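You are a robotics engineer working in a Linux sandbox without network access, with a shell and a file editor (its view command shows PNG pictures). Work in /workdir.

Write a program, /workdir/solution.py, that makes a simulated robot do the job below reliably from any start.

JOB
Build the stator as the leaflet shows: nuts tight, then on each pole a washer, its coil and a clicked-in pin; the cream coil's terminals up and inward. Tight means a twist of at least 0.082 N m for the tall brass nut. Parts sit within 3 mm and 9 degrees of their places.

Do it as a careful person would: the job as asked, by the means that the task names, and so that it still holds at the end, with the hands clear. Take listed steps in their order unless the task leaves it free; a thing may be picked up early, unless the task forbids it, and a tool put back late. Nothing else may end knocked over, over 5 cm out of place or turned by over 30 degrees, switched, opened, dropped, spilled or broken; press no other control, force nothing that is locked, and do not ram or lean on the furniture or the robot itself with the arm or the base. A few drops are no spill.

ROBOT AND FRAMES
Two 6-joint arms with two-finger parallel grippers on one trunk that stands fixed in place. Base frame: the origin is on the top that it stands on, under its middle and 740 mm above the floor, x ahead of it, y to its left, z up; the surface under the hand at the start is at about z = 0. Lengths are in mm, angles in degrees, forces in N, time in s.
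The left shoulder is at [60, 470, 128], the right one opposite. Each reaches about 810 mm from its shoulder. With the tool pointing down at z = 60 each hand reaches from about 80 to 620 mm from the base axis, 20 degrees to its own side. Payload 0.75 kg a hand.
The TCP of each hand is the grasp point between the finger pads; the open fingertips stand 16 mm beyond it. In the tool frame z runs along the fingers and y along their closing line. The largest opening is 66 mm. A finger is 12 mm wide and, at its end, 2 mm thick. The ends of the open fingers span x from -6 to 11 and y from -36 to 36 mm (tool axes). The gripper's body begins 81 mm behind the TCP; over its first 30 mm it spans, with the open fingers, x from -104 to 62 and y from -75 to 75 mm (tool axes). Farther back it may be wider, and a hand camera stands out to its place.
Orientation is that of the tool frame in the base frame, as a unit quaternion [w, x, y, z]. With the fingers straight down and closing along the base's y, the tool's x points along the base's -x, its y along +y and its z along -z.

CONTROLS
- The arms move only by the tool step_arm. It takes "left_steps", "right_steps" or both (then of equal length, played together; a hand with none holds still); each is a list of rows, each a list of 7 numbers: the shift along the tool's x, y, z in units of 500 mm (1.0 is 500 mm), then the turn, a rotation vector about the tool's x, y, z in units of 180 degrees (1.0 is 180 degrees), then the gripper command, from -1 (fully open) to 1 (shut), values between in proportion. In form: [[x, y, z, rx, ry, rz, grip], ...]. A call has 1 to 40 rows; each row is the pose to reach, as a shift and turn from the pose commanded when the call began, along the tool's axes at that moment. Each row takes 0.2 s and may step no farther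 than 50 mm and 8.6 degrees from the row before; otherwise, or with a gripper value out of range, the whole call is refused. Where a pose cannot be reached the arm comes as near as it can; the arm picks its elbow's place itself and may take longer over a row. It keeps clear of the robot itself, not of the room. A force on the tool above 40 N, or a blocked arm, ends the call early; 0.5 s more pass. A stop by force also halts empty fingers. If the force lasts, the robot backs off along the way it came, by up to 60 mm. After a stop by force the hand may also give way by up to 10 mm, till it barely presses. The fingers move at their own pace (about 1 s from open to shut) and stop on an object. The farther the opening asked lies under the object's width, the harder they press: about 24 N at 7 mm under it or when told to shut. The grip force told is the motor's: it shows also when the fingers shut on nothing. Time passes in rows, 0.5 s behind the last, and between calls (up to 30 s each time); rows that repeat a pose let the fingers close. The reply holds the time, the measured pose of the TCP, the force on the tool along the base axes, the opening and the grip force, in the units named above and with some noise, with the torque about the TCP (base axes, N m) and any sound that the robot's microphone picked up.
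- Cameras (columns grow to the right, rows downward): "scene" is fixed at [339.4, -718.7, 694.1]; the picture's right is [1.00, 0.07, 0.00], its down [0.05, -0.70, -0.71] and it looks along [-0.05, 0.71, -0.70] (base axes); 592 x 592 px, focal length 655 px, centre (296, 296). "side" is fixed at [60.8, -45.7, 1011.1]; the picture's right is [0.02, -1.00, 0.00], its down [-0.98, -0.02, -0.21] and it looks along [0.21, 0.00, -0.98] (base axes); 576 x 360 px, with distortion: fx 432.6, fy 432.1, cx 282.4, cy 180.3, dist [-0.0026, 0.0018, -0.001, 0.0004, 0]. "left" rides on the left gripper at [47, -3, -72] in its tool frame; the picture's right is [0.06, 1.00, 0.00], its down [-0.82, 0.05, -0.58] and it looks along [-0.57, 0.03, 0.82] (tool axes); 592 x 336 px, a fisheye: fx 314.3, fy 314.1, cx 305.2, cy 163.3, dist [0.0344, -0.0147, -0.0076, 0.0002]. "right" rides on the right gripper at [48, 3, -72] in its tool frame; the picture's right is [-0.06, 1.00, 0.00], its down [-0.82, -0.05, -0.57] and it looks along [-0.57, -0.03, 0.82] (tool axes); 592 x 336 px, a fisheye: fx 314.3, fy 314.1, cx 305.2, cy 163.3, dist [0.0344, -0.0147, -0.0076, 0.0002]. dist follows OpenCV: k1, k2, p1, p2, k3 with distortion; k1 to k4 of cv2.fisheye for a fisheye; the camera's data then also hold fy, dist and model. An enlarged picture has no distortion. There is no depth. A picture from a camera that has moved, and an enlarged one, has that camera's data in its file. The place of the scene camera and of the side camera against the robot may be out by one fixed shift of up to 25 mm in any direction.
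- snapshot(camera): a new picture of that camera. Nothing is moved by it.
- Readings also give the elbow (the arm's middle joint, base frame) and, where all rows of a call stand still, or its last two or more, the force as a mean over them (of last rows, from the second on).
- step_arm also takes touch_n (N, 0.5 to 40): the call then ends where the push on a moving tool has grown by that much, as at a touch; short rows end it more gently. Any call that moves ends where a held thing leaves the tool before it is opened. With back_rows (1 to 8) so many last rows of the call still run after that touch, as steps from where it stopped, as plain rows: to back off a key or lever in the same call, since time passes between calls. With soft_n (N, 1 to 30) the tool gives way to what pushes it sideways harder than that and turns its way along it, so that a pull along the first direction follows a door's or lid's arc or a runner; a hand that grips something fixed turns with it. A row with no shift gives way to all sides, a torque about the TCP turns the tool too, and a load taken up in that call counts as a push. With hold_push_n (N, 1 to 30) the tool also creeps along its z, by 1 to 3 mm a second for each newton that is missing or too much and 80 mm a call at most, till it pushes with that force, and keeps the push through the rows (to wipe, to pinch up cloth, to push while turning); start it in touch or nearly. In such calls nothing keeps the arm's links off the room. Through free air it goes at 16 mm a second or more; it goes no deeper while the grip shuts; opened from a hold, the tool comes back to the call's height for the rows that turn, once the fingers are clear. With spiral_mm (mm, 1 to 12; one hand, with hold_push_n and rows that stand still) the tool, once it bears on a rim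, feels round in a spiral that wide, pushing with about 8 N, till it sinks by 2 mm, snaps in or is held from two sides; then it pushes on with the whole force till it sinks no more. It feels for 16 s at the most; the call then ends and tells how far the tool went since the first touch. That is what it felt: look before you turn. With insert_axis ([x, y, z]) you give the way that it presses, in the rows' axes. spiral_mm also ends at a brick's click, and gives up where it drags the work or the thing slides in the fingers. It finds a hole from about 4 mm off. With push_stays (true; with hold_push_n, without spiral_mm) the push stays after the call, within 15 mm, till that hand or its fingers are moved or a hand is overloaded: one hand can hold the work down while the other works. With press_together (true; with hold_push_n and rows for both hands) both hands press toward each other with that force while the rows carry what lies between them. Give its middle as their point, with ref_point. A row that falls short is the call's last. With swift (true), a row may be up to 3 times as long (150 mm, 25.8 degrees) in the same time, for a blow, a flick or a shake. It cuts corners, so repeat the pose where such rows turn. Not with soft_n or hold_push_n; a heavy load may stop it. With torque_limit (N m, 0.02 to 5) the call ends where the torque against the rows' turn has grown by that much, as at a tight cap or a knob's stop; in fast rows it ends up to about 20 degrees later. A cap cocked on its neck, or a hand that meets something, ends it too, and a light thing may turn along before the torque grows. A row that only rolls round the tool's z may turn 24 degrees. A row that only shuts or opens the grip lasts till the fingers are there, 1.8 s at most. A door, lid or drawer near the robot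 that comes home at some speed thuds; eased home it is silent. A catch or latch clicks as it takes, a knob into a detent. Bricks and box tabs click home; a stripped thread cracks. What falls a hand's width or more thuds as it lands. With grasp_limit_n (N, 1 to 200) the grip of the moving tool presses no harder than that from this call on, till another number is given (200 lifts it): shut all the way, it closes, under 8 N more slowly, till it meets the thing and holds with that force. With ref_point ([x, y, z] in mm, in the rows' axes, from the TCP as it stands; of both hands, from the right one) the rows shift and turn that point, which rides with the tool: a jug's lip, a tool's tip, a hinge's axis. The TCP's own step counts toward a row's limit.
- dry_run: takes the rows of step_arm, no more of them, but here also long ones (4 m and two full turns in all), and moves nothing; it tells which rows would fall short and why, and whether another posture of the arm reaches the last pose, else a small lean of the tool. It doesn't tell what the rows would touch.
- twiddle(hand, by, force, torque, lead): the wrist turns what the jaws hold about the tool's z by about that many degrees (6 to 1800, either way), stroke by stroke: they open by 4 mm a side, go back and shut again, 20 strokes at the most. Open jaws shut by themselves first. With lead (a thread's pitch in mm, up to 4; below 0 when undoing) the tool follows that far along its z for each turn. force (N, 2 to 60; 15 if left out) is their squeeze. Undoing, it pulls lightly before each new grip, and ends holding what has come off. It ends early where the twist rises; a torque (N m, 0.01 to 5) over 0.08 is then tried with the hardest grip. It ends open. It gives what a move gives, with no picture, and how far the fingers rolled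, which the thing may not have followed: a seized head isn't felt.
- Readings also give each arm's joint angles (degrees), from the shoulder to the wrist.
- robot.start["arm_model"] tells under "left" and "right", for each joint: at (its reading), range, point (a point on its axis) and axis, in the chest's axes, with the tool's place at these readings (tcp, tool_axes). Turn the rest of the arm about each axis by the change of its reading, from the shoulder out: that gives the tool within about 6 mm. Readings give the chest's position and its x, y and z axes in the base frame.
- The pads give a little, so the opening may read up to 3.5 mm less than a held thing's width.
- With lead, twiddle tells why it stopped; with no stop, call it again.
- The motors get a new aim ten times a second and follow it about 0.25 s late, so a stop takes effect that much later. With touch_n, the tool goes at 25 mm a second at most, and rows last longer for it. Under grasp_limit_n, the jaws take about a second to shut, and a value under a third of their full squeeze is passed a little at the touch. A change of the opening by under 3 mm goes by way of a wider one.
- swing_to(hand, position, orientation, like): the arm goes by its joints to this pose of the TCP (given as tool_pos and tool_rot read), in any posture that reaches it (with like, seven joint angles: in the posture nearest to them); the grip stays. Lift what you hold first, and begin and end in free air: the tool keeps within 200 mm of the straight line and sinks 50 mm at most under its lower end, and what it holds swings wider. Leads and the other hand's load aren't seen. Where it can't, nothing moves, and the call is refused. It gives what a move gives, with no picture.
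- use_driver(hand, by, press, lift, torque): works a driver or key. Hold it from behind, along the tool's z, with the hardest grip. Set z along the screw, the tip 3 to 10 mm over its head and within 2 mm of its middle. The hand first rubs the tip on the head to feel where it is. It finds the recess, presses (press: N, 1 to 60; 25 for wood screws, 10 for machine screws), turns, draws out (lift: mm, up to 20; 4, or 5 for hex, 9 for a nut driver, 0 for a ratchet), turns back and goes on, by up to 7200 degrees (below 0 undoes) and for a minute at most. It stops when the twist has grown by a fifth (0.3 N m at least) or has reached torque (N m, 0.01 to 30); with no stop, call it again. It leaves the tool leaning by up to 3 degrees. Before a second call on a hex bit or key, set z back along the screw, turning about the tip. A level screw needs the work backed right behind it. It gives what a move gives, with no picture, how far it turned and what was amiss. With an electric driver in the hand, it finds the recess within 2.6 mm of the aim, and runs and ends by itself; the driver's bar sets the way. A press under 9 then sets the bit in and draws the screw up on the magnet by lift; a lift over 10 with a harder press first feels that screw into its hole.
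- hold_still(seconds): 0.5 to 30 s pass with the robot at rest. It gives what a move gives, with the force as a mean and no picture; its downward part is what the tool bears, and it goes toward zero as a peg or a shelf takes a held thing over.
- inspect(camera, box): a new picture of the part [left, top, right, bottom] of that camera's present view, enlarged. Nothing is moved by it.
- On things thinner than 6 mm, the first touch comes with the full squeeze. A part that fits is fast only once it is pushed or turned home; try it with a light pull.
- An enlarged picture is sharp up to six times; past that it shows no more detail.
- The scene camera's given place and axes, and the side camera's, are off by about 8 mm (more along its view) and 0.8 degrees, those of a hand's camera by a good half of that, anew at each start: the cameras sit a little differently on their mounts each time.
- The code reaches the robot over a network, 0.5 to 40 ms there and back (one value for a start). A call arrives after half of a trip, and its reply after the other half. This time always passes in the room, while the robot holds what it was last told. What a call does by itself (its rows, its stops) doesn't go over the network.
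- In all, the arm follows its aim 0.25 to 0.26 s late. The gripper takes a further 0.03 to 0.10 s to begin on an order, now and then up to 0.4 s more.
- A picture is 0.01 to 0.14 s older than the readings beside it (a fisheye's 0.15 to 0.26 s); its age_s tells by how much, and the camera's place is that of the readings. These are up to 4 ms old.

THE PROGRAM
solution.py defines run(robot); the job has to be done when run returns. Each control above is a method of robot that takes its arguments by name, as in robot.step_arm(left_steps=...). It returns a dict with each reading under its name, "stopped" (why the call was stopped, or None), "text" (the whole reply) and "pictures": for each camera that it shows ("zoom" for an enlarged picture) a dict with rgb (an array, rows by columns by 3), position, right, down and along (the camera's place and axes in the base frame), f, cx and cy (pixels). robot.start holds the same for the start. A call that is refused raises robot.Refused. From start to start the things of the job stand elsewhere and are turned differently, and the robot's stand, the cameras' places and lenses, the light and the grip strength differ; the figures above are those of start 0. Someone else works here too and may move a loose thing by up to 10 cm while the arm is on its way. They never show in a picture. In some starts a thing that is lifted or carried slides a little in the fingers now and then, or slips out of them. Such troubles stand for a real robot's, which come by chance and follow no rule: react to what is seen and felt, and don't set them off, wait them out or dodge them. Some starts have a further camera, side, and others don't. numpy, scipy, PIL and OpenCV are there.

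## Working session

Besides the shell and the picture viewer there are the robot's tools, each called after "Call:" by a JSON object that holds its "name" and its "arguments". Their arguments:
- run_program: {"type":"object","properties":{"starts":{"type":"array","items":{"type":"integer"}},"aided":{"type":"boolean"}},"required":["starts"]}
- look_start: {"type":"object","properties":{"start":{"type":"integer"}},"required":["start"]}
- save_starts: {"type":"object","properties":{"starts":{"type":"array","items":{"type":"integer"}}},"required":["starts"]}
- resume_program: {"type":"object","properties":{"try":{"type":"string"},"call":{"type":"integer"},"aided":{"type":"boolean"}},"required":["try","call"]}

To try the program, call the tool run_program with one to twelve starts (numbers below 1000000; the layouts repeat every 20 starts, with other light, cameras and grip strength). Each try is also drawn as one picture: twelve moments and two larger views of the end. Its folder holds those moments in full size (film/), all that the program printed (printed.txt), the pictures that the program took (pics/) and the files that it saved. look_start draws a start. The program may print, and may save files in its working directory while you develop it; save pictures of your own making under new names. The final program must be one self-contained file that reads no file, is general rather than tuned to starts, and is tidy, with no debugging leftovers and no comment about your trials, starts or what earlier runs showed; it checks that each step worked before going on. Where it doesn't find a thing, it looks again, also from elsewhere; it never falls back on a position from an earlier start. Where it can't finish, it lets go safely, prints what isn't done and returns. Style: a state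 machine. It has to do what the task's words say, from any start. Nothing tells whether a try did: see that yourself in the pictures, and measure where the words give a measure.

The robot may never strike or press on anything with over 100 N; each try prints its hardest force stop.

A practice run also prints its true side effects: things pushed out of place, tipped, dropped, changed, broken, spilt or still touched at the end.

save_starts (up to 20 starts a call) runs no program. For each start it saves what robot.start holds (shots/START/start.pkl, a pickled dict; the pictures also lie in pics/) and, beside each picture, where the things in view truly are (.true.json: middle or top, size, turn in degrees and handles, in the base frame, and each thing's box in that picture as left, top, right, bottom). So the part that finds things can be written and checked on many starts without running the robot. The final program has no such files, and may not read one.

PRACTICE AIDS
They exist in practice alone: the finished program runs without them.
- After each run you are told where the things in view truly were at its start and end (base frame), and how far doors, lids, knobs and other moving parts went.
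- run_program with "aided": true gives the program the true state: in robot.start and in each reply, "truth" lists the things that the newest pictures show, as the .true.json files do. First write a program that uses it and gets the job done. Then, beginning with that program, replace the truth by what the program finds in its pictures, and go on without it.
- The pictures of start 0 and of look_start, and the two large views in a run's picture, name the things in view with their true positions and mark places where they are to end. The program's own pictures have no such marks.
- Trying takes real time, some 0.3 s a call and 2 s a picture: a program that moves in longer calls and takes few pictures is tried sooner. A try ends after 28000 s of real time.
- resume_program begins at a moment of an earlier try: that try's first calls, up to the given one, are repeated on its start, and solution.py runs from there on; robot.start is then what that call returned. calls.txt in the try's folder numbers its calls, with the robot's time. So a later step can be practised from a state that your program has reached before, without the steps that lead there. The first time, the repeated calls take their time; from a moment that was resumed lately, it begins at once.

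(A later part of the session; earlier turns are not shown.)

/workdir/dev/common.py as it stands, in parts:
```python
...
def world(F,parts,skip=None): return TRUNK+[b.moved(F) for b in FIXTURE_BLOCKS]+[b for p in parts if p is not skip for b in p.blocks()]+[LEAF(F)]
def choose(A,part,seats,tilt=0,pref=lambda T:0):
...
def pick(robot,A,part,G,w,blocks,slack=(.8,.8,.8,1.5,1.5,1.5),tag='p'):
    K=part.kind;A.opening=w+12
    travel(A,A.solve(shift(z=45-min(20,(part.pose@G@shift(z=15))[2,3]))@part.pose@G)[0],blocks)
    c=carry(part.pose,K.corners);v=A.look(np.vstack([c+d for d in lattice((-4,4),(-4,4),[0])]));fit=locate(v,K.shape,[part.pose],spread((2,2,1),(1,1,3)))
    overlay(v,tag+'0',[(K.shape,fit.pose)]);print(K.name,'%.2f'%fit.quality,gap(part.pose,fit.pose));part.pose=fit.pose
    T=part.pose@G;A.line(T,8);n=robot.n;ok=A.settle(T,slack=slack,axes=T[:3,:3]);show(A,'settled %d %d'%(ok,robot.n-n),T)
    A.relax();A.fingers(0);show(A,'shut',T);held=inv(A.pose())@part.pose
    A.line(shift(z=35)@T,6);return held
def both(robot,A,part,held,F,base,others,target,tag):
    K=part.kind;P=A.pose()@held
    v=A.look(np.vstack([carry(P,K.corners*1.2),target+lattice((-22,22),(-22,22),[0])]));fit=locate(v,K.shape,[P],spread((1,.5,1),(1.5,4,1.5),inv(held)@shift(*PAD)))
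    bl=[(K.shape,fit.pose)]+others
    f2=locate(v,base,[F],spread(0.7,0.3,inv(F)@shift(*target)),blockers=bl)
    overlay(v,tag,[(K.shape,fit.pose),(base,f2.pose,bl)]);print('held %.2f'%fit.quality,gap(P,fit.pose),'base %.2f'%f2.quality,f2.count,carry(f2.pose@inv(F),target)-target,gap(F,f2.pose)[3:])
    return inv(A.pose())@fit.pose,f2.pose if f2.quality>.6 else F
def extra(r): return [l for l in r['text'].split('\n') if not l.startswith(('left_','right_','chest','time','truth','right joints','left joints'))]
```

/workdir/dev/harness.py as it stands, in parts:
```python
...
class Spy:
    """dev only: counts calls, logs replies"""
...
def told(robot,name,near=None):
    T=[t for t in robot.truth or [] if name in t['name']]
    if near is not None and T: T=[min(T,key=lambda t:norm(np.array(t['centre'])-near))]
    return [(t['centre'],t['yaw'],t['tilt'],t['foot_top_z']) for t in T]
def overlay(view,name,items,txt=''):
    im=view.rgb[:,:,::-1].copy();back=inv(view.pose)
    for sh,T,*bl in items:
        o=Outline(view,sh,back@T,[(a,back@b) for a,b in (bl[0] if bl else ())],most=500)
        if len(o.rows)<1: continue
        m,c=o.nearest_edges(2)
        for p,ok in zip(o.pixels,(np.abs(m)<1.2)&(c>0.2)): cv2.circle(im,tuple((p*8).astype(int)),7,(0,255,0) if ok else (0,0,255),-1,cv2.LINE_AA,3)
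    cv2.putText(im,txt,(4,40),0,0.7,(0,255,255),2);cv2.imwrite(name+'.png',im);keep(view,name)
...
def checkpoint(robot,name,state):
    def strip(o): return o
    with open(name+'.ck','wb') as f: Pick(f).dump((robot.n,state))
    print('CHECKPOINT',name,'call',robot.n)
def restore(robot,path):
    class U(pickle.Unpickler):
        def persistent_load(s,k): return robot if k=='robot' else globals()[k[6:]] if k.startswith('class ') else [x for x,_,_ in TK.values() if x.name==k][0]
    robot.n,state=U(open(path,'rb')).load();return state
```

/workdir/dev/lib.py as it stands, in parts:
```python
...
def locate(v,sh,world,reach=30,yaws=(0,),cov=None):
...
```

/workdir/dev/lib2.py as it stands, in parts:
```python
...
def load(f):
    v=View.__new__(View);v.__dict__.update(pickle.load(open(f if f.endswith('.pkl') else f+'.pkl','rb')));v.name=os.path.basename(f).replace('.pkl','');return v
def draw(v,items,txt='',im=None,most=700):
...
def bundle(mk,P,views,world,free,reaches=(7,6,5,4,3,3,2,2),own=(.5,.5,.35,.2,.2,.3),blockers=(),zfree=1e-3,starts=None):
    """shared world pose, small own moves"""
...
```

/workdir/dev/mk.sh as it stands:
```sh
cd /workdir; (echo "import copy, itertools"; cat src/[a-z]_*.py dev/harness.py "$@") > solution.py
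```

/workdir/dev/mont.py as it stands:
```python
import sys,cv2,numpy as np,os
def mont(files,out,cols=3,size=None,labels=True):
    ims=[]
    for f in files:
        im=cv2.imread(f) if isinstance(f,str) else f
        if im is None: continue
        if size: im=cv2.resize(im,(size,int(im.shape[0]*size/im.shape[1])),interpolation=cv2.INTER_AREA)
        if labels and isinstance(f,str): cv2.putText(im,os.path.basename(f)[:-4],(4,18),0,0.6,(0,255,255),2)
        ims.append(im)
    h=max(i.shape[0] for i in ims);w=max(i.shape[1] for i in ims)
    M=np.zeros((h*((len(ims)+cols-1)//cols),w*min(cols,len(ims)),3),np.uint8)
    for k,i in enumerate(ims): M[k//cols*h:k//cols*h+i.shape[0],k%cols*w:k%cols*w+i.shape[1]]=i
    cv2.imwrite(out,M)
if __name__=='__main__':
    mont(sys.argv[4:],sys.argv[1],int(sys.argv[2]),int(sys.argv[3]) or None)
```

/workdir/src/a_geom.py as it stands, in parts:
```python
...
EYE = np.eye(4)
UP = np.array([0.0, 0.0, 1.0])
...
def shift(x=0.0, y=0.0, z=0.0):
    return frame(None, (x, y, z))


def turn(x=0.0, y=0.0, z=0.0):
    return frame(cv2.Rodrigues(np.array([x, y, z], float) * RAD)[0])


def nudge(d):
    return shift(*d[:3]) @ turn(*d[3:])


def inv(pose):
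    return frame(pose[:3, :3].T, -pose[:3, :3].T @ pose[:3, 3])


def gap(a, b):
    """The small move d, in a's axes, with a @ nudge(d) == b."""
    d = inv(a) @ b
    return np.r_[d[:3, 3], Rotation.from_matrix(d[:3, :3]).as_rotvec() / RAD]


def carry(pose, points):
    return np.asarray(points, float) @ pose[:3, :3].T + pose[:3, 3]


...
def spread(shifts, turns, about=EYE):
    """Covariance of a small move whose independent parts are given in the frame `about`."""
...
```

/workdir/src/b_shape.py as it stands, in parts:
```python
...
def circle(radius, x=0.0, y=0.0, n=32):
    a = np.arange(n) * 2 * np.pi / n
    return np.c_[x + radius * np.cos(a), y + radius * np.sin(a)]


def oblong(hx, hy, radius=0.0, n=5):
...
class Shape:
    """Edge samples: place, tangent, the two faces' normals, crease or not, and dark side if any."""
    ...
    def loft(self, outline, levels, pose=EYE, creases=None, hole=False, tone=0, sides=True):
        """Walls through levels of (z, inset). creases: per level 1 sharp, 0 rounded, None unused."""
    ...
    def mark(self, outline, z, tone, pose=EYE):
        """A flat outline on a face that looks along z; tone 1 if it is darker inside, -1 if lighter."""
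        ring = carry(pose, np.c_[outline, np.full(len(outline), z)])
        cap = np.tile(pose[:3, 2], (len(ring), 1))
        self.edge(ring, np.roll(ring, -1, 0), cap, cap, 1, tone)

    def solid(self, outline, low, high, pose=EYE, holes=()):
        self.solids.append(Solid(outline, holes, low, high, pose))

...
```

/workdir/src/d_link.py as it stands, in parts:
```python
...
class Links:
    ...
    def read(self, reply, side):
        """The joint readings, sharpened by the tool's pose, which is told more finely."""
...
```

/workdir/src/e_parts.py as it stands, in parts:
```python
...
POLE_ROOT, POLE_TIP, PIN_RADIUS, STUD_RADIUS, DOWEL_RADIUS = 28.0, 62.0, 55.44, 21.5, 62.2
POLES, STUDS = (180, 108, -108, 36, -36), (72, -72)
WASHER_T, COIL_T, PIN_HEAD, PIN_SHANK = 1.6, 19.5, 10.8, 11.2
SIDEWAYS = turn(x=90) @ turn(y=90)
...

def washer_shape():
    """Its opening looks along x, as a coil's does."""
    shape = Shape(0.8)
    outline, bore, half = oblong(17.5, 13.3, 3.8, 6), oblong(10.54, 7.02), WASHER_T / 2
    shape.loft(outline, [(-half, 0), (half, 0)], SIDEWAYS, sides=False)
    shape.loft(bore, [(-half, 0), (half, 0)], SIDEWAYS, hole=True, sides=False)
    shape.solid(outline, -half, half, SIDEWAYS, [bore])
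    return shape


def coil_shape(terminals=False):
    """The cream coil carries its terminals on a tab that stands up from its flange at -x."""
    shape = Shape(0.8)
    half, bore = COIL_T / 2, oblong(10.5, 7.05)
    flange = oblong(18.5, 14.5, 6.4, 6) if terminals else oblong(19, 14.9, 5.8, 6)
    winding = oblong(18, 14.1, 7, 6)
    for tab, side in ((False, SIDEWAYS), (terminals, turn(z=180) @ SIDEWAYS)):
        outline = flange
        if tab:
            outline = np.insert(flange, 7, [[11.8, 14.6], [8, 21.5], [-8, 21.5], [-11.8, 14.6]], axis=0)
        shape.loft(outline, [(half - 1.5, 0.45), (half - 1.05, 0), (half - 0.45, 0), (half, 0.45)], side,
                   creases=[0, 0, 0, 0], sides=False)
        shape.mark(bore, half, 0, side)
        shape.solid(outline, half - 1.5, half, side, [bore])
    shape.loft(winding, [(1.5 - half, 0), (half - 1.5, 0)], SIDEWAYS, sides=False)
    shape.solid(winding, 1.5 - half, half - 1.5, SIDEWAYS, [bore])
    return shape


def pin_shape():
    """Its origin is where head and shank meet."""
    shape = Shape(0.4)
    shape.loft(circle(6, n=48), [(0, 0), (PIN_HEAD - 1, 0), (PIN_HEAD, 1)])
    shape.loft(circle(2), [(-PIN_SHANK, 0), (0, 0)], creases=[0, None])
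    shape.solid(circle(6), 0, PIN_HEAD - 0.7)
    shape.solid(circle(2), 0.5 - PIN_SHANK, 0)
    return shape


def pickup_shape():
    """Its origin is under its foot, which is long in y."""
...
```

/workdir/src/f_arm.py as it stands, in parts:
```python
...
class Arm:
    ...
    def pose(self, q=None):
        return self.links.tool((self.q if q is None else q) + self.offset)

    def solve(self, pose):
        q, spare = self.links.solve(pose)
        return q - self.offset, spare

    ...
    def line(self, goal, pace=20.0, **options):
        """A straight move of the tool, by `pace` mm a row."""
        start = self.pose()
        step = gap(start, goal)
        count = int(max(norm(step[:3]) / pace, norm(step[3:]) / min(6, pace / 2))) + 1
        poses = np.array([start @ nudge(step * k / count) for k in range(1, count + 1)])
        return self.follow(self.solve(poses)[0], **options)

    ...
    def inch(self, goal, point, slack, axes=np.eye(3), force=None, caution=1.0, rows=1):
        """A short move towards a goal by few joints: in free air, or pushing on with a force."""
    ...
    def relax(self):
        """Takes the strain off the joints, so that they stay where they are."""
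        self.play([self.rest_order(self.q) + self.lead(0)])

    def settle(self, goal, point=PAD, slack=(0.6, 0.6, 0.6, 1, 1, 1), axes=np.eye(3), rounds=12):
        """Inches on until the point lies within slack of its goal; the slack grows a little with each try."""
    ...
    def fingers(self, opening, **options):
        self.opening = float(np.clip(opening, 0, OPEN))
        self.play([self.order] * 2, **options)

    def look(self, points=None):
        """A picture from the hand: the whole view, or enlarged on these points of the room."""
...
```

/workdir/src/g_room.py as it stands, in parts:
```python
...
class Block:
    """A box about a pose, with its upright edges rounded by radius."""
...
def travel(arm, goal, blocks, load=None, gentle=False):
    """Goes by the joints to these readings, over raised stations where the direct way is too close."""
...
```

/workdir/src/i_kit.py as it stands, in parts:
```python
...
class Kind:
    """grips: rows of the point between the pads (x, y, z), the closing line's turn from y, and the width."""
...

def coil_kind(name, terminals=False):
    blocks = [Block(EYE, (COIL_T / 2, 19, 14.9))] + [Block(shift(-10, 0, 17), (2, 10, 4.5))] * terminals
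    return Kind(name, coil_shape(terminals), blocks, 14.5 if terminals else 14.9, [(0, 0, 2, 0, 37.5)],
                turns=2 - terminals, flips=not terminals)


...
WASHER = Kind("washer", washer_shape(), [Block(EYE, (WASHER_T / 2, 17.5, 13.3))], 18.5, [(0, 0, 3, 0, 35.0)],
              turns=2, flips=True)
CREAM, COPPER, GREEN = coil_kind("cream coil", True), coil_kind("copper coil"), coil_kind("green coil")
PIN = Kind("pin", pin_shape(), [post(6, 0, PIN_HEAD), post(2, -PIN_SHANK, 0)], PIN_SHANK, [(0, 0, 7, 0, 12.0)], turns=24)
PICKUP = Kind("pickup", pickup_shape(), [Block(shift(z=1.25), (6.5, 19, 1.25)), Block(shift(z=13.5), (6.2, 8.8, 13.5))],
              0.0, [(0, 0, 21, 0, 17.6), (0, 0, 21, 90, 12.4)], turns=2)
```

View /workdir/pics/cream.png

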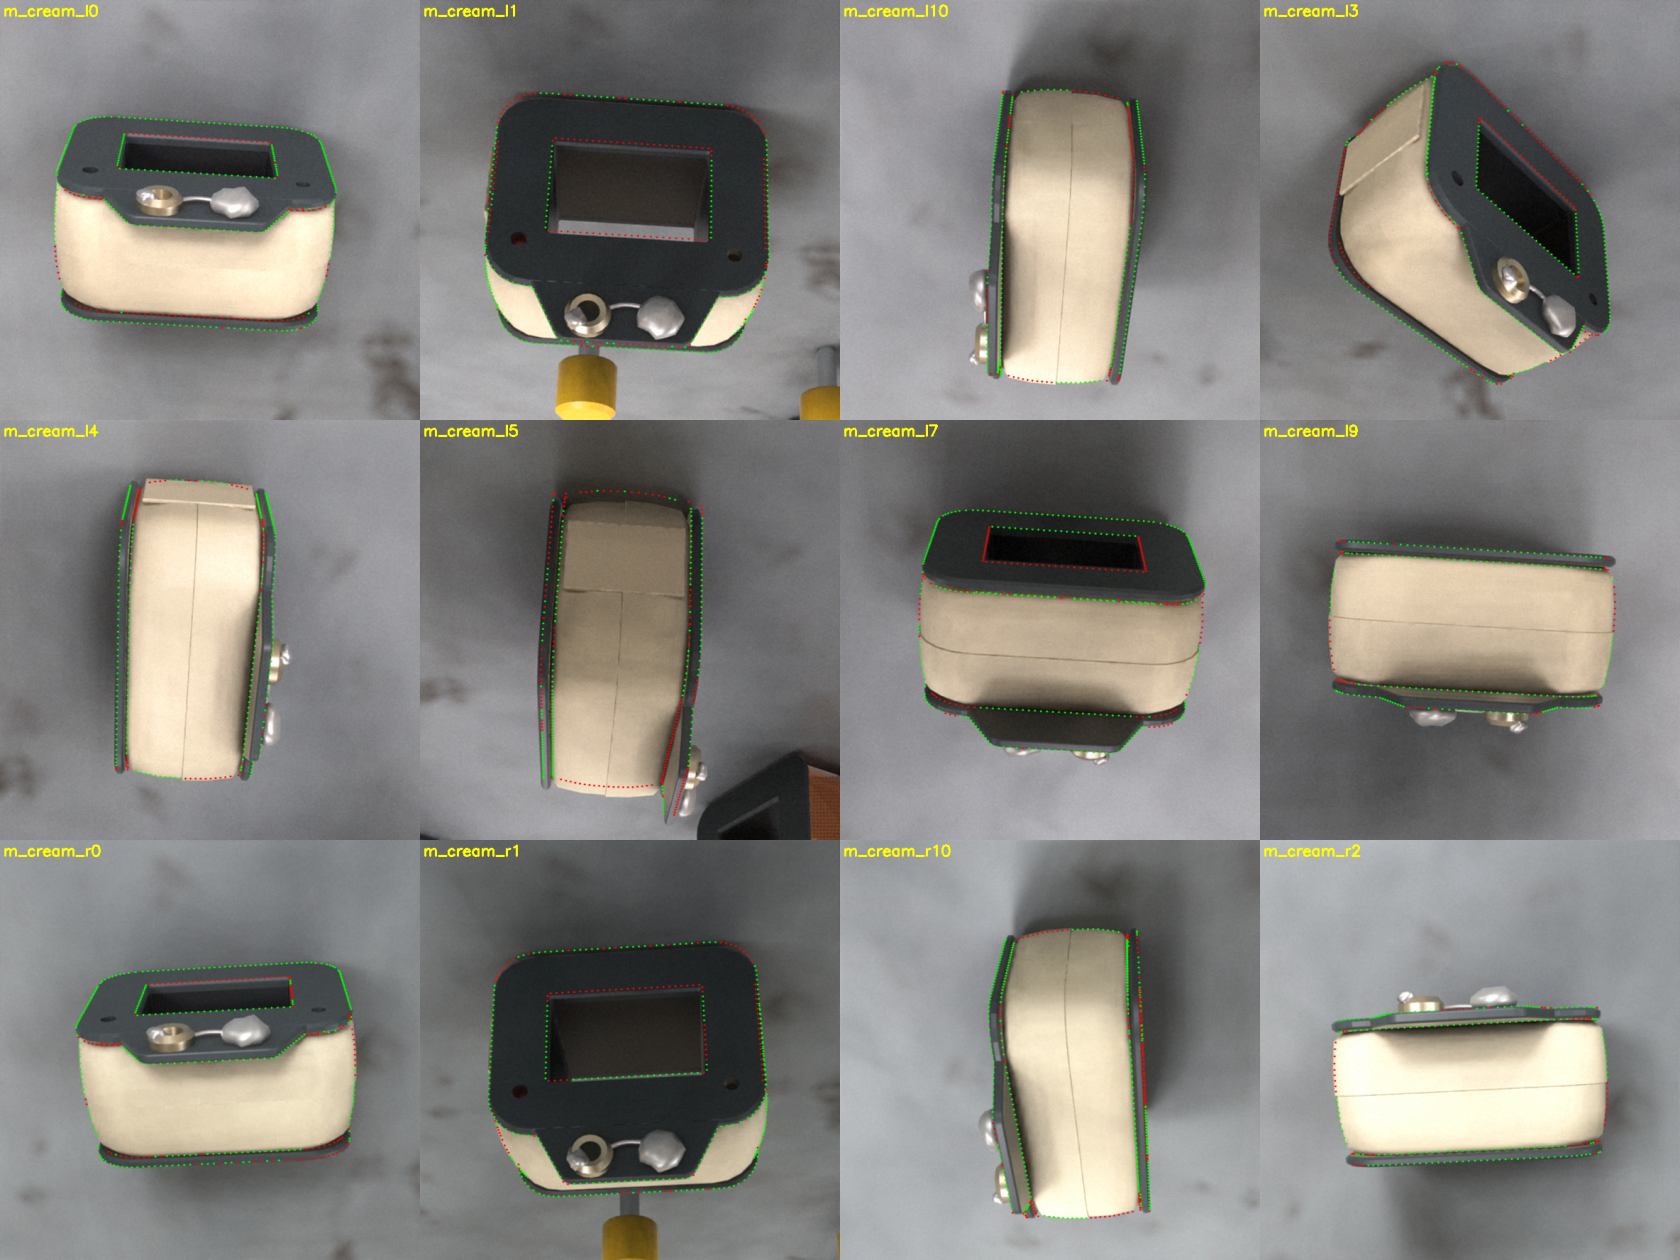

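```bash
cd /workdir; cat > dev/u2.py <<'E'
exec(open('/workdir/dev/lib2.py').read())
def m_coil(P,solids=True):
    s=Shape(0.8);b=oblong(P['by'],P['bz']);t=P['t'];e=P['e'];h=P['hx']
    for tab,R in ((False,EYE),('th' in P,turn(z=180))):
        o=oblong(P['hy'],P['hz'],P['r'],6)
        if tab: o=np.insert(oblong(P['hy2'],P['hz2'],P['r'],6),7,[[P['ta'],P['hz2']+.05],[P['tb'],P['th']],[-P['tb'],P['th']],[-P['ta'],P['hz2']+.05]],axis=0)
        s.loft(o,[(h-t,e),(h-t+e,0),(h-e,0),(h,e)],R@SIDEWAYS,creases=[0,0,0,0],sides=False)
        s.mark(b,h,0,R@SIDEWAYS)
        if solids:s.solid(o,h-t,h,R@SIDEWAYS,[b])
    a=h-t
    if solids:
        s.solid(oblong(P['wy'],P['wz'],7.4,6),-a*P['k'],a*P['k'],SIDEWAYS,[b]);s.solid(oblong(17.5,13.8,7.4,6),-a,a,SIDEWAYS,[b])
    return s
def m_washer(P,solids=True):
    s=Shape(0.8);o=oblong(P['hy'],P['hz'],P['r'],6);b=oblong(P['by'],P['bz']);t=P['t']/2;e=P['e']
    s.loft(o,[(-t,e),(-t+e,0),(t-e,0),(t,e)],SIDEWAYS,creases=[0,0,0,0],sides=False);s.loft(b,[(-t,0),(t,0)],SIDEWAYS,hole=True,sides=False,creases=[0,0])
    if solids:s.solid(o,-t,t,SIDEWAYS,[b])
    return s
def m_pin(P,solids=True):
    s=Shape(0.4)
    s.loft(circle(P['R'],n=48),[(0,0),(P['H']-P['c'],0),(P['H'],P['c2'])])
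    s.loft(circle(P['r']),[(-P['L'],P['t2']),(-P['L']+P['t'],0),(0,0)],creases=[0,0,None])
    if solids:s.solid(circle(P['R']),0,P['H']-0.7);s.solid(circle(P['r']),-P['L']+.5,0)
    return s
def m_pickup(P,solids=True):
    s=Shape(0.7);f=oblong(P['fx'],P['fy'],P['fr'],2);b=oblong(P['bx'],P['by'],P['br'],3);e=P['e']
    s.loft(f,[(0,0),(P['ft'],0)],sides=False)
    for sg in(1,-1): s.mark(circle(P['Rh'],0,sg*P['yh']),P['ft'],1)
    s.loft(b,[(P['ft'],0),(P['H']-e,0),(P['H']-0.3*e,0.3*e),(P['H'],e)],creases=[1,0,0,0])
    for R in (EYE,turn(z=180)): s.mark(circle(P['Rn'],0,P['zn']),P['bx']+0.2,-1,R@SIDEWAYS)
    if solids:s.solid(f,0,P['ft']);s.solid(b,P['ft'],P['H']-.4)
    return s
C0=dict(hy=18.47,hz=14.75,r=5.75,by=10.5,bz=6.95,hx=9.5,t=1.35,e=0.42,wy=18,wz=14.2,k=.99)
for nm,mk,P in (('copper_l',m_coil,C0),('green_l',m_coil,dict(C0,wy=18.5,wz=15,k=.6)),('cream_r',m_coil,dict(C0,wy=18.6,wz=14.8,k=.6,hy=18,hz=14.4,hy2=18,hz2=14.4,ta=11.6,tb=8,th=21.5)),
   ('cream_l',m_coil,dict(C0,wy=18.6,wz=14.8,k=.6,hy=18,hz=14.4,hy2=18,hz2=14.4,ta=11.6,tb=8,th=21.5)),
   ('washer_r',m_washer,dict(hy=17.5,hz=13.3,r=3.8,by=10.54,bz=7.02,t=1.6,e=.3)),('pin_l',m_pin,dict(R=6,H=10.8,c=1,c2=1,r=2,L=11.2,t=.6,t2=.6)),('pin_r',m_pin,dict(R=6,H=10.8,c=1,c2=1,r=2,L=11.2,t=.6,t2=.6)),
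   ('pickup_r',m_pickup,dict(fx=6.5,fy=19,fr=4.1,ft=2.5,bx=6.2,by=8.8,br=1,e=.9,Rh=2.3,yh=14,H=27,Rn=2.9,zn=17.5))):
    V=[load(f) for f in sorted(glob.glob(f'runs/020_start0/m_{nm}*.pkl'))];print(nm)
    B=[]
    if 'washer' in nm:
        r=Shape(1);r.solid(oblong(80,22),-18.5,-5.5);B=[(r,V[0].guess)]
    sh=mk(P);fits=[locate(v,sh,[v.guess],spread((1.5,1.5,.5),(.5,.5,1.5)),blockers=B) for v in V]
    W=V[0].guess@nudge(np.median([gap(V[0].guess,f.pose) for f in fits],0)*[1,1,0,0,0,1]);free=[k for k in P if k not in('wy','wz','k')]
    P,W,T=bundle(mk,P,V,W,free,starts=[f.pose for f in fits],blockers=B)
    sh=mk(P)
    fits=[locate(v,sh,[W],spread((2,2,2),(2,2,2)),blockers=B) for v in V]
    G=np.array([gap(W,f.pose) for f in fits]);print('  q',np.array([f.quality for f in fits]),'\n  z',G[:,2],'sd',G.std(0))
    mont([draw(v,[(sh,t,B)],v.name) for v,t in list(zip(V,T))[:12]],f'pics/{nm}.png',4,420)
E
python3 dev/u2.py; python3 dev/mont.py /tmp/m.png 1 1500 pics/pin_l.png pics/pickup_r.png
```

```text
copper_l
hy=18.48(0.02) hz=14.78(0.03) r=5.78(0.04) by=10.24(0.01) bz=6.93(0.02) hx=9.45(0.01) t=1.22(0.02) e=0.35(0.03) rms 0.31 in 0.83 at [217.2  130.35  14.97] own [0.26 0.22 0.13 0.02 0.09 0.06]
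  q [0.89 0.71 0.95 0.67 0.86 0.89 0.82 0.86 0.76 0.5 ] 
  z [-0.11 -0.33 -6.73 -8.    0.09 -7.48 -0.03 -0.45  0.1  -1.51] sd [0.46 1.49 3.29 0.17 0.34 0.08]
green_l
hy=18.44(0.02) hz=14.70(0.03) r=5.66(0.04) by=10.24(0.01) bz=6.87(0.02) hx=9.48(0.01) t=1.24(0.01) e=0.34(0.03) rms 0.29 in 0.88 at [244.29 285.73  15.18] own [0.16 0.13 0.08 0.01 0.09 0.04]
  q [0.89 0.81 0.83 0.69 0.84 0.94 0.97 0.88 0.87 0.79 0.7 ] 
  z [-0.11 -0.1  -4.7  -5.95 -0.   -0.04  0.21 -0.05 -0.32 -0.05 -5.94] sd [0.52 1.21 2.46 0.18 0.31 0.08]
cream_r
hy=18.07(0.02) hz=14.19(0.03) r=5.84(0.05) by=10.29(0.02) bz=6.75(0.01) hx=9.49(0.01) t=1.29(0.01) e=0.39(0.03) hy2=17.97(0.02) hz2=14.38(0.04) ta=11.63(0.04) tb=7.95(0.04) th=21.58(0.04) rms 0.32 in 0.81 at [179.5  -41.33  14.52] own [0.43 0.34 0.07 0.01 0.05 0.06]
  q [0.76 0.77 0.86 0.86 0.73 0.94 0.9  0.92 0.76 0.81 0.73] 
  z [-0.29  0.1  -1.5  -9.47  0.16  0.13  0.02  0.01 -0.06 -0.14 -8.93] sd [0.74 0.64 3.51 0.28 0.44 0.11]
cream_l
hy=17.95(0.03) hz=14.55(0.05) r=6.35(0.07) by=10.52(0.02) bz=6.96(0.02) hx=9.33(0.01) t=1.34(0.02) e=0.29(0.04) hy2=17.96(0.03) hz2=14.79(0.05) ta=11.48(0.05) tb=7.97(0.05) th=21.71(0.05) rms 0.35 in 0.76 at [179.28 -42.2   14.4 ] own [0.34 0.31 0.1  0.01 0.05 0.06]
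  q [0.8  0.72 0.83 0.79 0.9  0.75 0.69 0.8 ] 
  z [-0.08 -1.16 -7.13 -0.1  -7.59 -2.82  0.2  -7.2 ] sd [0.75 3.25 3.28 0.33 0.48 0.33]
washer_r
hy=17.56(0.02) hz=13.45(0.50) r=4.24(0.06) by=10.54(0.01) bz=6.87(0.50) t=1.58(0.01) e=0.50(0.04) rms 0.26 in 0.90 at [ 285.3  -194.01   18.69] own [0.34 0.19 0.06 0.01 0.02 0.04]
  q [0.94 0.74 0.95 0.96 0.94 0.99 0.94 0.86 0.91 0.95 0.86] 
  z [-0.03  0.03 -0.38 -0.07  0.64 -0.46  0.16 -0.12 -0.17 -0.1   0.2 ] sd [0.39 0.34 0.28 0.27 0.42 0.18]
pin_l
R=5.98(0.01) H=10.67(0.02) c=1.03(0.01) c2=1.00(0.01) r=2.10(0.01) L=11.30(0.07) t=1.29(0.08) t2=0.83(0.07) rms 0.30 in 0.90 at [270.45  55.36  11.91] own [0.21 0.05 0.08 0.01 0.03 0.  ]
  q [0.94 0.89 0.86] 
  z [-0.19  0.19 -0.05] sd [0.24 0.12 0.16 0.05 0.1  0.06]
pin_r
R=6.02(0.01) H=10.63(0.03) c=1.02(0.01) c2=1.01(0.01) r=2.13(0.01) L=11.45(0.15) t=1.40(0.16) t2=0.92(0.14) rms 0.30 in 0.92 at [257.42 -70.35  11.19] own [0.15 0.01 0.07 0.01 0.02 0.  ]
  q [0.97 0.87] 
  z [-0.09  0.09] sd [0.15 0.02 0.09 0.04 0.04 0.14]
pickup_r
fx=6.56(0.01) fy=19.04(0.02) fr=4.10(0.03) ft=2.99(0.02) bx=6.43(0.01) by=8.95(0.01) br=1.51(0.03) e=1.27(0.08) Rh=2.31(0.01) yh=13.97(0.02) H=26.86(0.06) Rn=2.86(0.03) zn=19.59(0.07) rms 0.27 in 0.81 at [  75.4  -299.47    0.21] own [0.17 0.22 0.14 0.02 0.04 0.04]
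  q [0.82 0.69 0.96 0.79 0.69 0.88 0.9 ] 
  z [ 0.32  0.03 -0.1   0.19 -0.23 -0.04 -0.11] sd [0.2  0.22 0.17 0.09 0.17 0.18]
```

```bash
cd /workdir; python3 - <<'E'
import re
s=open('src/e_parts.py').read()
a=s.index('def washer_shape'); 
s=s[:a]+'''def washer_shape():
    """Its opening looks along x, as a coil's does."""
    shape = Shape(0.8)
    outline, bore, half = oblong(17.55, 13.45, 4.24, 6), oblong(10.54, 6.9), WASHER_T / 2
    shape.loft(outline, [(-half, 0.5), (-0.3, 0), (0.3, 0), (half, 0.5)], SIDEWAYS, creases=[0] * 4, sides=False)
    shape.loft(bore, [(-half, 0), (half, 0)], SIDEWAYS, creases=[0, 0], hole=True, sides=False)
    shape.solid(outline, -half, half, SIDEWAYS, [bore])
    return shape


def coil_shape(flange, winding, bulge, terminals):
    """Terminals sit on a tab that stands up from the flange at -x."""
    shape = Shape(0.8)
    half, inner, bore = COIL_T / 2, COIL_T / 2 - 1.35, oblong(10.45, 6.92)
    for tab, side in ((False, SIDEWAYS), (terminals, turn(z=180) @ SIDEWAYS)):
        outline = oblong(*flange, 5.75, 6)
        if tab:
            outline = np.insert(outline, 7, [[11.6, 14.45], [8, 21.55], [-8, 21.55], [-11.6, 14.45]], axis=0)
        shape.loft(outline, [(inner, 0.4), (inner + 0.4, 0), (half - 0.4, 0), (half, 0.4)], side,
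                   creases=[0] * 4, sides=False)
        shape.mark(bore, half, 0, side)
        shape.solid(outline, inner, half, side, [bore])
    levels = [(inner * x, bulge * abs(x) ** 2.5) for x in (-1, -0.8, -0.45, 0, 0.45, 0.8, 1)]
    shape.loft(oblong(*winding, 7.5, 6), levels, SIDEWAYS, creases=[1, 0, 0, 0, 0, 0, 1])
    shape.solid(oblong(*np.subtract(winding, 0.3 * bulge), 7.5, 6), -inner, inner, SIDEWAYS, [bore])
    return shape


def pin_shape():
    """Its origin is where head and shank meet."""
    shape = Shape(0.4)
    shape.loft(circle(6, n=48), [(0, 0), (PIN_HEAD - 1, 0), (PIN_HEAD, 1)])
    shape.loft(circle(2.1), [(-PIN_SHANK, 0.87), (1.35 - PIN_SHANK, 0), (0, 0)], creases=[0, 0, None])
    shape.solid(circle(6), 0, PIN_HEAD - 0.7)
    shape.solid(circle(2.1), 1 - PIN_SHANK, 0)
    return shape


def pickup_shape():
    """Its origin is under its foot, which is long in y."""
    shape = Shape(0.7)
    foot, body = oblong(6.55, 19, 4.1, 2), oblong(6.45, 8.95, 1.5, 3)
    shape.loft(foot, [(0, 0), (3, 0)], sides=False)
    for sign in (1, -1):
        shape.mark(circle(2.3, 0, 14 * sign), 3, 1)
    shape.loft(body, [(3, 0), (25.7, 0), (26.6, 0.38), (27, 1.27)], creases=[1, 0, 0, 0])
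    for side in (EYE, turn(z=180)):
        shape.mark(circle(2.86, 0, 19.7), 6.65, -1, side @ SIDEWAYS)
    shape.solid(foot, 0, 3)
    shape.solid(body, 3, 26.6)
    return shape


'''
s=s.replace('1.6, 19.5, 10.8, 11.2','1.6, 19.0, 10.65, 11.35')
open('src/e_parts.py','w').write(s)
s=open('src/i_kit.py').read()
a=s.index('def coil_kind');b=s.index('TILTS =')
s=s[:a]+'''def coil_kind(name, flange, winding, bulge, height, terminals=False):
    blocks = [Block(EYE, (COIL_T / 2, 18.6, height))] + [Block(shift(-10, 0, 17), (2, 10, 4.5))] * terminals
    return Kind(name, coil_shape(flange, winding, bulge, terminals), blocks, height, [(0, 0, 2, 0, 37.5)],
                turns=2 - terminals, flips=not terminals)


'''+s[b:]
s=s.replace('''CREAM, COPPER, GREEN = coil_kind("cream coil", True), coil_kind("copper coil"), coil_kind("green coil")''','''CREAM = coil_kind("cream coil", (18.0, 14.4), (18.75, 14.85), 1.0, 14.45, terminals=True)
COPPER = coil_kind("copper coil", (18.5, 14.8), (17.95, 14.2), 0.0, 14.95)
GREEN = coil_kind("green coil", (18.45, 14.7), (18.6, 15.15), 1.25, 15.1)''')
open('src/i_kit.py','w').write(s)
E
cat > dev/u3.py <<'E'
exec(open('/workdir/dev/lib2.py').read())
for K in (COPPER,GREEN,CREAM,WASHER,PIN,PICKUP):
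  for s in 'rl':
    V=[load(f) for f in sorted(glob.glob(f'runs/020_start0/m_{K.name.split()[0]}_{s}*.pkl'))]
    if not V: continue
    B=[]
    if K is WASHER: r=Shape(1);r.solid(oblong(80,22),-18.5,-5.5);B=[(r,V[0].guess)]
    W=V[0].guess@shift(0,0,K.height-V[0].guess[2,3]);t=time.time()
    fits=[locate(v,K.shape,[W],spread((2,2,2),(2,2,2)),blockers=B) for v in V];G=np.array([gap(W,f.pose) for f in fits])
    print(K.name,s,'q',np.array([f.quality for f in fits]),'\n  z',G[:,2],'sd',G.std(0),'%.2fs'%((time.time()-t)/len(V)))
E
python3 dev/u3.py
```

```text
copper coil l q [0.82 0.6  0.95 0.94 0.76 0.82 0.83 0.9  0.63 0.96] 
  z [ 0.01 -0.29  0.09  0.22  0.13  0.05  0.11 -0.43  0.28 -0.39] sd [0.29 0.28 0.24 0.35 0.23 0.09] 0.37s
green coil l q [0.76 0.76 0.87 0.94 0.71 0.94 0.85 0.89 0.87 0.77 0.95] 
  z [-0.06 -0.03 -0.24 -0.18  0.14 -0.39  0.17  0.15 -0.14  0.06 -0.17] sd [0.16 0.16 0.17 0.55 0.24 0.07] 0.36s
cream coil r q [0.78 0.69 0.83 0.76 0.84 0.87 0.79 0.76 0.63 0.53 0.75] 
  z [-0.33  0.   -1.8  -2.22 -0.15 -0.02 -0.12 -0.2  -0.72  0.06 -2.22] sd [0.52 0.58 0.87 0.34 0.31 0.12] 0.31s
cream coil l q [0.76 0.67 0.74 0.76 0.76 0.81 0.68 0.8 ] 
  z [-0.48 -0.49  0.12 -0.11 -1.81  1.86 -0.44 -2.  ] sd [0.47 0.61 1.12 0.3  0.64 0.13] 0.31s
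washer r q [0.94 0.74 0.94 0.95 0.92 0.99 0.94 0.85 0.92 0.95 0.9 ] 
  z [ 0.18  0.26 -0.22  0.09  0.83 -0.85 -0.38 -0.06  0.06  0.08  0.18] sd [0.41 0.75 0.4  0.28 0.42 0.19] 0.31s
pin r q [0.97 0.86] 
  z [-0.06  0.04] sd [0.18 0.15 0.05 0.04 0.02 0.04] 0.28s
pin l q [0.95 0.89 0.86] 
  z [0.1  0.74 0.46] sd [0.28 0.1  0.26 0.04 0.09 0.23] 0.28s
pickup r q [0.83 0.67 0.94 0.79 0.69 0.89 0.89] 
  z [ 0.44  0.05  0.07  0.16 -0.18  0.2  -0.02] sd [0.19 0.24 0.18 0.13 0.22 0.17] 0.31s
```

```bash
cd /workdir; cat > dev/u4.py <<'E'
exec(open('/workdir/dev/lib2.py').read())
def m_coil(P,solids=True):
    s=Shape(0.8);b=oblong(10.45,6.92);t=P['t'];e=.4;h=P['hx']
    for tab,R in ((False,EYE),('th' in P,turn(z=180))):
        oo=oblong(P['hy'],P['hz'],5.75,6)
        if tab: oo=np.insert(oo,7,[[P['ta'],P['hz']+.05],[P['tb'],P['th']],[-P['tb'],P['th']],[-P['ta'],P['hz']+.05]],axis=0)
        s.loft(oo,[(h-t,e),(h-t+e,0),(h-e,0),(h,e)],R@SIDEWAYS,creases=[0,0,0,0],sides=False)
        s.mark(b,h,0,R@SIDEWAYS)
        if solids:s.solid(oo,h-t,h,R@SIDEWAYS,[b])
    w=oblong(P['wy'],P['wz'],P['wr'],6)+[P['oy'],P['oz']];a=h-t
    s.loft(w,[(a*x,P['b']*abs(x)**2.5) for x in (-1,-.8,-.45,0,.45,.8,1)],SIDEWAYS,creases=[1,0,0,0,0,0,1])
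    if solids:s.solid(oblong(P['wy']-P['b']*.3,P['wz']-P['b']*.3,P['wr'],6),-a,a,SIDEWAYS,[b])
    return s
for side in 'rl':
    V=[load(f) for f in sorted(glob.glob(f'runs/020_start0/m_cream_{side}*.pkl'))]
    P=dict(hy=18,hz=14.4,hx=9.45,t=1.35,wy=18.45,wz=14.7,wr=7.5,b=1.0,ta=11.6,tb=8,th=21.55,oy=0,oz=0)
    W=shift(179.5,-41.3 if side=='r' else -42.2,14.45)@turn(z=-53)
    sh=m_coil(P);fits=[locate(v,sh,[W],spread((.7,.7,.2),(.3,.3,.5))) for v in V]
    P,W,T=bundle(m_coil,P,V,W,list(P),starts=[f.pose for f in fits])
    sh=m_coil(P);fits=[locate(v,sh,[W],spread((2,2,2),(2,2,2))) for v in V];G=np.array([gap(W,f.pose) for f in fits]);print([v.name[8:] for v in V],np.array([f.quality for f in fits]),G[:,2])
E
python3 dev/u4.py
```

```text
hy=18.01(0.01) hz=14.44(0.02) hx=9.47(0.01) t=1.37(0.01) wy=18.58(0.02) wz=14.25(0.05) wr=6.23(0.09) b=0.68(0.03) ta=11.66(0.03) tb=7.94(0.03) th=21.72(0.03) oy=0.13(0.01) oz=-0.10(0.04) rms 0.42 in 0.69 at [179.53 -41.41  14.34] own [0.44 0.34 0.11 0.01 0.06 0.04]
['r0', 'r1', 'r10', 'r2', 'r3', 'r4', 'r5', 'r6', 'r7', 'r8', 'r9'] [0.76 0.7  0.83 0.82 0.83 0.79 0.69 0.74 0.59 0.53 0.8 ] [-0.37  0.05 -0.72 -1.48  0.03  0.34  0.15 -0.01 -0.06  0.11 -1.65]
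hy=17.90(0.02) hz=14.16(0.02) hx=9.38(0.01) t=1.43(0.01) wy=18.79(0.03) wz=15.12(0.08) wr=8.51(0.15) b=1.25(0.04) ta=11.64(0.04) tb=7.95(0.05) th=21.36(0.04) oy=0.00(0.02) oz=0.12(0.05) rms 0.37 in 0.75 at [179.28 -42.08  15.  ] own [0.36 0.47 0.32 0.01 0.06 0.03]
['l0', 'l1', 'l10', 'l3', 'l4', 'l5', 'l7', 'l9'] [0.86 0.71 0.77 0.78 0.81 0.71 0.71 0.86] [ 0.1  -0.56 -0.39  0.41 -0.37  1.14  0.04 -0.68]
```

```bash
cd /workdir; sed -i 's/(18.75, 14.85), 1.0, 14.45/(18.6, 14.6), 0.9, 14.45/' src/i_kit.py; sed -i 's/\[(0, 0, 7, 0, 12.0)\], turns=24)/[(0, 0, 9, 0, 12.0)], turns=24)/' src/i_kit.py; cat > dev/exp_p.py <<'E'
def run(robot):
    robot=Spy(robot)
    arms,cal,parts,F,base,C,held,rel,others=restore(robot,'/workdir/runs/018_start0/pin.ck');A=arms[0]
    A.line(shift(z=40)@A.pose(),8)
    [p for p in parts if p.kind is CREAM][0].pose=shift(227,-42,11)@turn(y=90)
    pins=[p for p in parts if p.kind is PIN];pins[0].pose=shift(258,-111,11.35);print([p.pose[:3,3] for p in pins])
    for n,(i,ang) in enumerate(((0,-108),(1,180))):
        W=pins[i];rel=C@turn(z=ang)@shift(PIN_RADIUS,0,6);seat=F@rel
        G,w,seat=choose(A,W,[seat],0,lambda T:-500*T[:3,0]@seat[:3,0])
        held=pick(robot,A,W,G,w,world(F,parts,W),tag='p%d'%n)
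        travel(A,A.solve(seat@shift(0,0,40)@inv(held))[0],world(F,parts,W),carry(held,PIN.corners));A.line(seat@shift(0,0,17)@inv(held),8)
        held,F=both(robot,A,W,held,F,base,others,seat[:3,3],'b%d'%n);print('held',gap(inv(G),held));seat=F@rel
        P=carry(held,(0,0,-PIN_SHANK));ax=seat[:3,:3]
        def st(tag): print(tag,'#%d'%robot.n,inv(seat)[:3]@np.r_[carry(A.pose(),P),1],gap(seat,A.pose()@held)[3:],A.force,A.width,extra(robot.last))
        k=robot.n;print(A.settle(seat@shift(z=13.5)@inv(held),P,(.35,.35,1.2,1.5,1.5,5),ax),robot.n-k);st('settled')
        checkpoint(robot,'pin%d'%n,(arms,cal,parts,F,base,C,held,rel,others))
        A.inch(seat@shift(z=7)@inv(held),P,(.35,.35,1.2,3,3,5),ax,rows=3);st('inch')
        both(robot,A,W,held,F,base,others,seat[:3,3],'d%d'%n)
        for f in (3,6,10,15,20,25):
            A.inch(seat@shift(z=max((inv(seat)@A.pose()@held)[2,3]-3,-1))@inv(held),P,(.5,.5,.5,3,3,5),ax,force=-f*UP,rows=2);st('push %d'%f)
        both(robot,A,W,held,F,base,others,seat[:3,3],'e%d'%n)
        A.relax();A.fingers(20);st('open');A.line(shift(z=30)@A.pose(),8)
        v=A.look(carry(seat,PIN.corners*2));fit=locate(v,PIN.shape,[seat@shift(z=x) for x in (0,3)],spread((1,1,2),(2,2,1)),blockers=[(base,F)])
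        overlay(v,'c%d'%n,[(PIN.shape,fit.pose,[(base,F)])]);print('%.2f'%fit.quality,gap(seat,fit.pose),told(robot,'pin',seat[:3,3]));W.pose=fit.pose
E
sh dev/mk.sh dev/common.py dev/exp_p.py
```

```text
(no output)
```

Call:
{"name": "resume_program", "arguments": {"try": "018_start0", "call": 259, "aided": true}}

```text
start 0: the program ran to its end; ended at 558 s after 70 calls; force stops 0; side effects: none; picture: runs/021_start0/film.png
truly, at the start (base frame, mm): five-pole core middle [424.0, 154.0, 6.0], turned -114.0 degrees; red pole washer middle [288.0, -194.0, 19.0], turned -86.0 degrees; cream source coil middle [180.0, -41.0, 18.0], turned -53.0 degrees; red pole washer middle [290.0, -226.0, 19.0], turned -86.0 degrees; copper lighting coil middle [218.0, 130.0, 15.0], turned 35.0 degrees; red pole washer middle [292.0, -258.0, 19.0], turned -86.0 degrees; green charging coil middle [245.0, 286.0, 15.0], turned 74.0 degrees; red pole washer middle [295.0, -290.0, 19.0], turned -86.0 degrees; green charging coil middle [463.0, 28.0, 15.0], turned 13.0 degrees; red pole washer middle [297.0, -322.0, 19.0], turned -86.0 degrees; copper lighting coil middle [211.0, 29.0, 15.0], turned -79.0 degrees; black pickup middle [78.0, -301.0, 14.0], turned 126.0 degrees; tall brass nut middle [462.0, -31.0, 6.0], turned 74.0 degrees; tall brass nut middle [395.0, -393.0, 6.0], turned 136.0 degrees; yellow locking pin middle [259.0, -71.0, 11.0], turned -61.0 degrees; yellow locking pin middle [272.0, 55.0, 11.0], turned 102.0 degrees
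truly, at the end (base frame, mm): five-pole core middle [345.0, -50.0, 48.0], turned -91.0 degrees; red pole washer middle [339.0, -77.0, 47.0], turned -109.0 degrees; cream source coil middle [227.0, -42.0, 11.0], turned -89.0 degrees; red pole washer middle [319.0, -50.0, 47.0], turned -179.0 degrees; copper lighting coil middle [218.0, 130.0, 15.0], turned 35.0 degrees; red pole washer middle [378.0, -71.0, 47.0], turned -28.0 degrees; green charging coil middle [245.0, 286.0, 15.0], turned 74.0 degrees; red pole washer middle [297.0, -290.0, 19.0], turned -88.0 degrees; green charging coil middle [463.0, 28.0, 15.0], turned 13.0 degrees; red pole washer middle [298.0, -322.0, 19.0], turned -88.0 degrees; copper lighting coil middle [336.0, -87.0, 47.0], turned -109.0 degrees; black pickup middle [78.0, -301.0, 14.0], turned 126.0 degrees; tall brass nut middle [462.0, -31.0, 6.0], turned 74.0 degrees; tall brass nut middle [355.0, -71.0, 60.0], turned -179.0 degrees; yellow locking pin middle [304.0, -163.0, 6.0], turned 8.0 degrees; yellow locking pin middle [293.0, -49.0, 54.0], turned 91.0 degrees
68 266 [ 0.51  0.18 -0.22] [0.16 0.05 0.33]
held [ 1.22 -0.37 -0.16  0.08 -1.39 -0.01]
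False 12
settled #282 [-1.59  0.86  5.46] [-1.31 -1.14 -0.56] [-1.  -1.2  5.3] 2.9 []
CHECKPOINT pin0 call 282
inch #283 [-2.23  0.87  5.32] [-1.46 -1.11 -2.64] [-2.  -3.3 12.1] 2.9 []
held 0.58 [-0.07  0.    0.04  0.12  0.31 -0.  ] base 0.67 272 [ 0.14  0.12 -0.18] [0.03 0.07 0.25]
push 3 #285 [-1.    0.89  4.99] [-1.55 -1.46 -1.66] [-1.  -2.1  9.9] 2.9 []
push 6 #286 [-1.23  0.95  4.94] [-1.56 -1.44 -2.9 ] [-1.  -1.4 18.6] 2.9 []
push 10 #287 [-0.02  0.74  3.88] [-1.88 -1.78 -2.94] [-1.3 -2.1 17.1] 2.9 []
push 15 #288 [0.51 0.92 3.28] [-2.26 -1.73 -1.18] [ 0.2 -0.1 19.9] 3.2 []
push 20 #289 [1.22 0.82 2.16] [-2.65 -1.7  -0.4 ] [ 0.4 -0.6 29.6] 3.2 []
push 25 #290 [1.5  0.96 1.7 ] [-2.83 -1.65 -0.58] [ 0.1 -1.9 38.9] 3.2 []
held 0.31 [ 0.1  -0.59 -0.32 -1.42  1.17 -0.05] base 0.72 272 [-0.03  0.04 -1.09] [-0.03 -0.44  0.49]
open #293 [0.34 2.29 2.98] [-2.82 -1.22 -0.7 ] [-0.8 -1.4  1.2] 20.2 []
0.14 [ 2.8   0.37 -1.68 -0.25  4.31 -0.01] [([304.0, -163.0, 6.0], 8.0, 90, [-2.0, 14.0])]
pin 0.96 [-0.35 -0.1   0.37  0.11  0.12 -0.5 ]
settled 1 3 t524.3 #301 [ 0.77 -0.59  0.12 -0.83  0.28 -0.07] F [-0.9 -2.1 -1.2] w 24.1 g 0.0 
shut t526.2 #303 [-0.23 -1.91 -0.38 -0.64  0.31 -0.03] F [-3.  -5.8 -0.3] w 10.4 g 23.5 
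held 0.88 [-0.85  1.78  0.1  -1.79 -0.44  0.03] base 0.82 189 [-0.14 -0.64  0.24] [-0.19  0.04 -0.35]
held [-0.73  0.08 -0.29 -1.15 -0.13  0.01]
True 9
settled #316 [-0.5 -0.2  2.5] [-1.25  0.16 -0.08] [ 1.   0.2 -0.9] 10.4 []
CHECKPOINT pin1 call 316
inch #317 [-0.43 -0.46 -3.88] [-0.74 -0.18 -2.24] [ 0.2  0.9 -0.5] 10.4 []
held 0.87 [-0.24  0.02 -0.21 -0.21  0.96  0.06] base 0.80 208 [ 0.02  0.75 -0.01] [-0.03 -0.3   0.01]
push 3 #319 [-0.39 -0.7  -7.29] [-0.5  -0.34 -1.34] [-0.2 -0.4  4.8] 10.4 []
push 6 #320 [ -0.46  -0.75 -11.86] [-0.21 -0.5  -0.13] [0.8 2.2 7.4] 10.4 ['heard: snap']
push 10 #321 [ -0.33  -0.7  -12.05] [-0.23 -0.55 -0.12] [2.5 3.5 6. ] 10.4 []
push 15 #322 [ -0.31  -0.67 -12.61] [-0.28 -0.59  1.12] [1.3 3.1 8.5] 10.4 []
push 20 #323 [ -0.25  -0.68 -12.85] [-0.3  -0.66  1.47] [ 2.3  5.7 17.7] 10.4 []
push 25 #324 [ -0.16  -0.81 -13.89] [-0.51 -0.69  1.72] [ 2.4  6.7 18.5] 10.4 []
held 0.87 [-0.37 -0.    0.82  0.26  1.7   0.08] base 0.84 186 [ 0.02  0.73 -0.17] [-0.02 -0.27  0.2 ]
open #327 [ -0.42  -1.19 -13.79] [-0.65 -0.72  1.71] [0.2 1.5 0.7] 19.4 []
0.92 [-0.86 -1.08 -0.97 -0.44  0.84 -0.09] [([293.0, -49.0, 54.0], 91.0, 0, [43.0, 65.0])]
```

```bash
cd /workdir; head -9 runs/021_start0/printed.txt; R=runs/021_start0; python3 dev/mont.py /tmp/m.png 4 400 $R/p00.png $R/b0.png $R/d0.png $R/c0.png $R/p10.png $R/b1.png $R/d1.png $R/c1.png
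```

```text
[array([ 258.  , -111.  ,   11.35]), array([272. ,  55. ,  11.2])]
pin 0.37 [ 3.25 -1.04 -1.37  0.24  0.84  0.7 ]
settled 1 1 t474.5 #264 [-0.12  0.31 -0.11 -0.13  0.15  0.11] F [-0.5  2.4 -0.5] w 24.1 g 0.1 
shut t476.4 #266 [-0.88 -0.06 -0.11 -0.37  0.01  0.04] F [0.2 0.9 0.3] w 2.9 g 23.8 
held 0.47 [ 0.35 -0.44 -0.05 -0.29 -1.4  -0.04] base 0.68 266 [ 0.51  0.18 -0.22] [0.16 0.05 0.33]
held [ 1.22 -0.37 -0.16  0.08 -1.39 -0.01]
False 12
settled #282 [-1.59  0.86  5.46] [-1.31 -1.14 -0.56] [-1.  -1.2  5.3] 2.9 []
CHECKPOINT pin0 call 282
```

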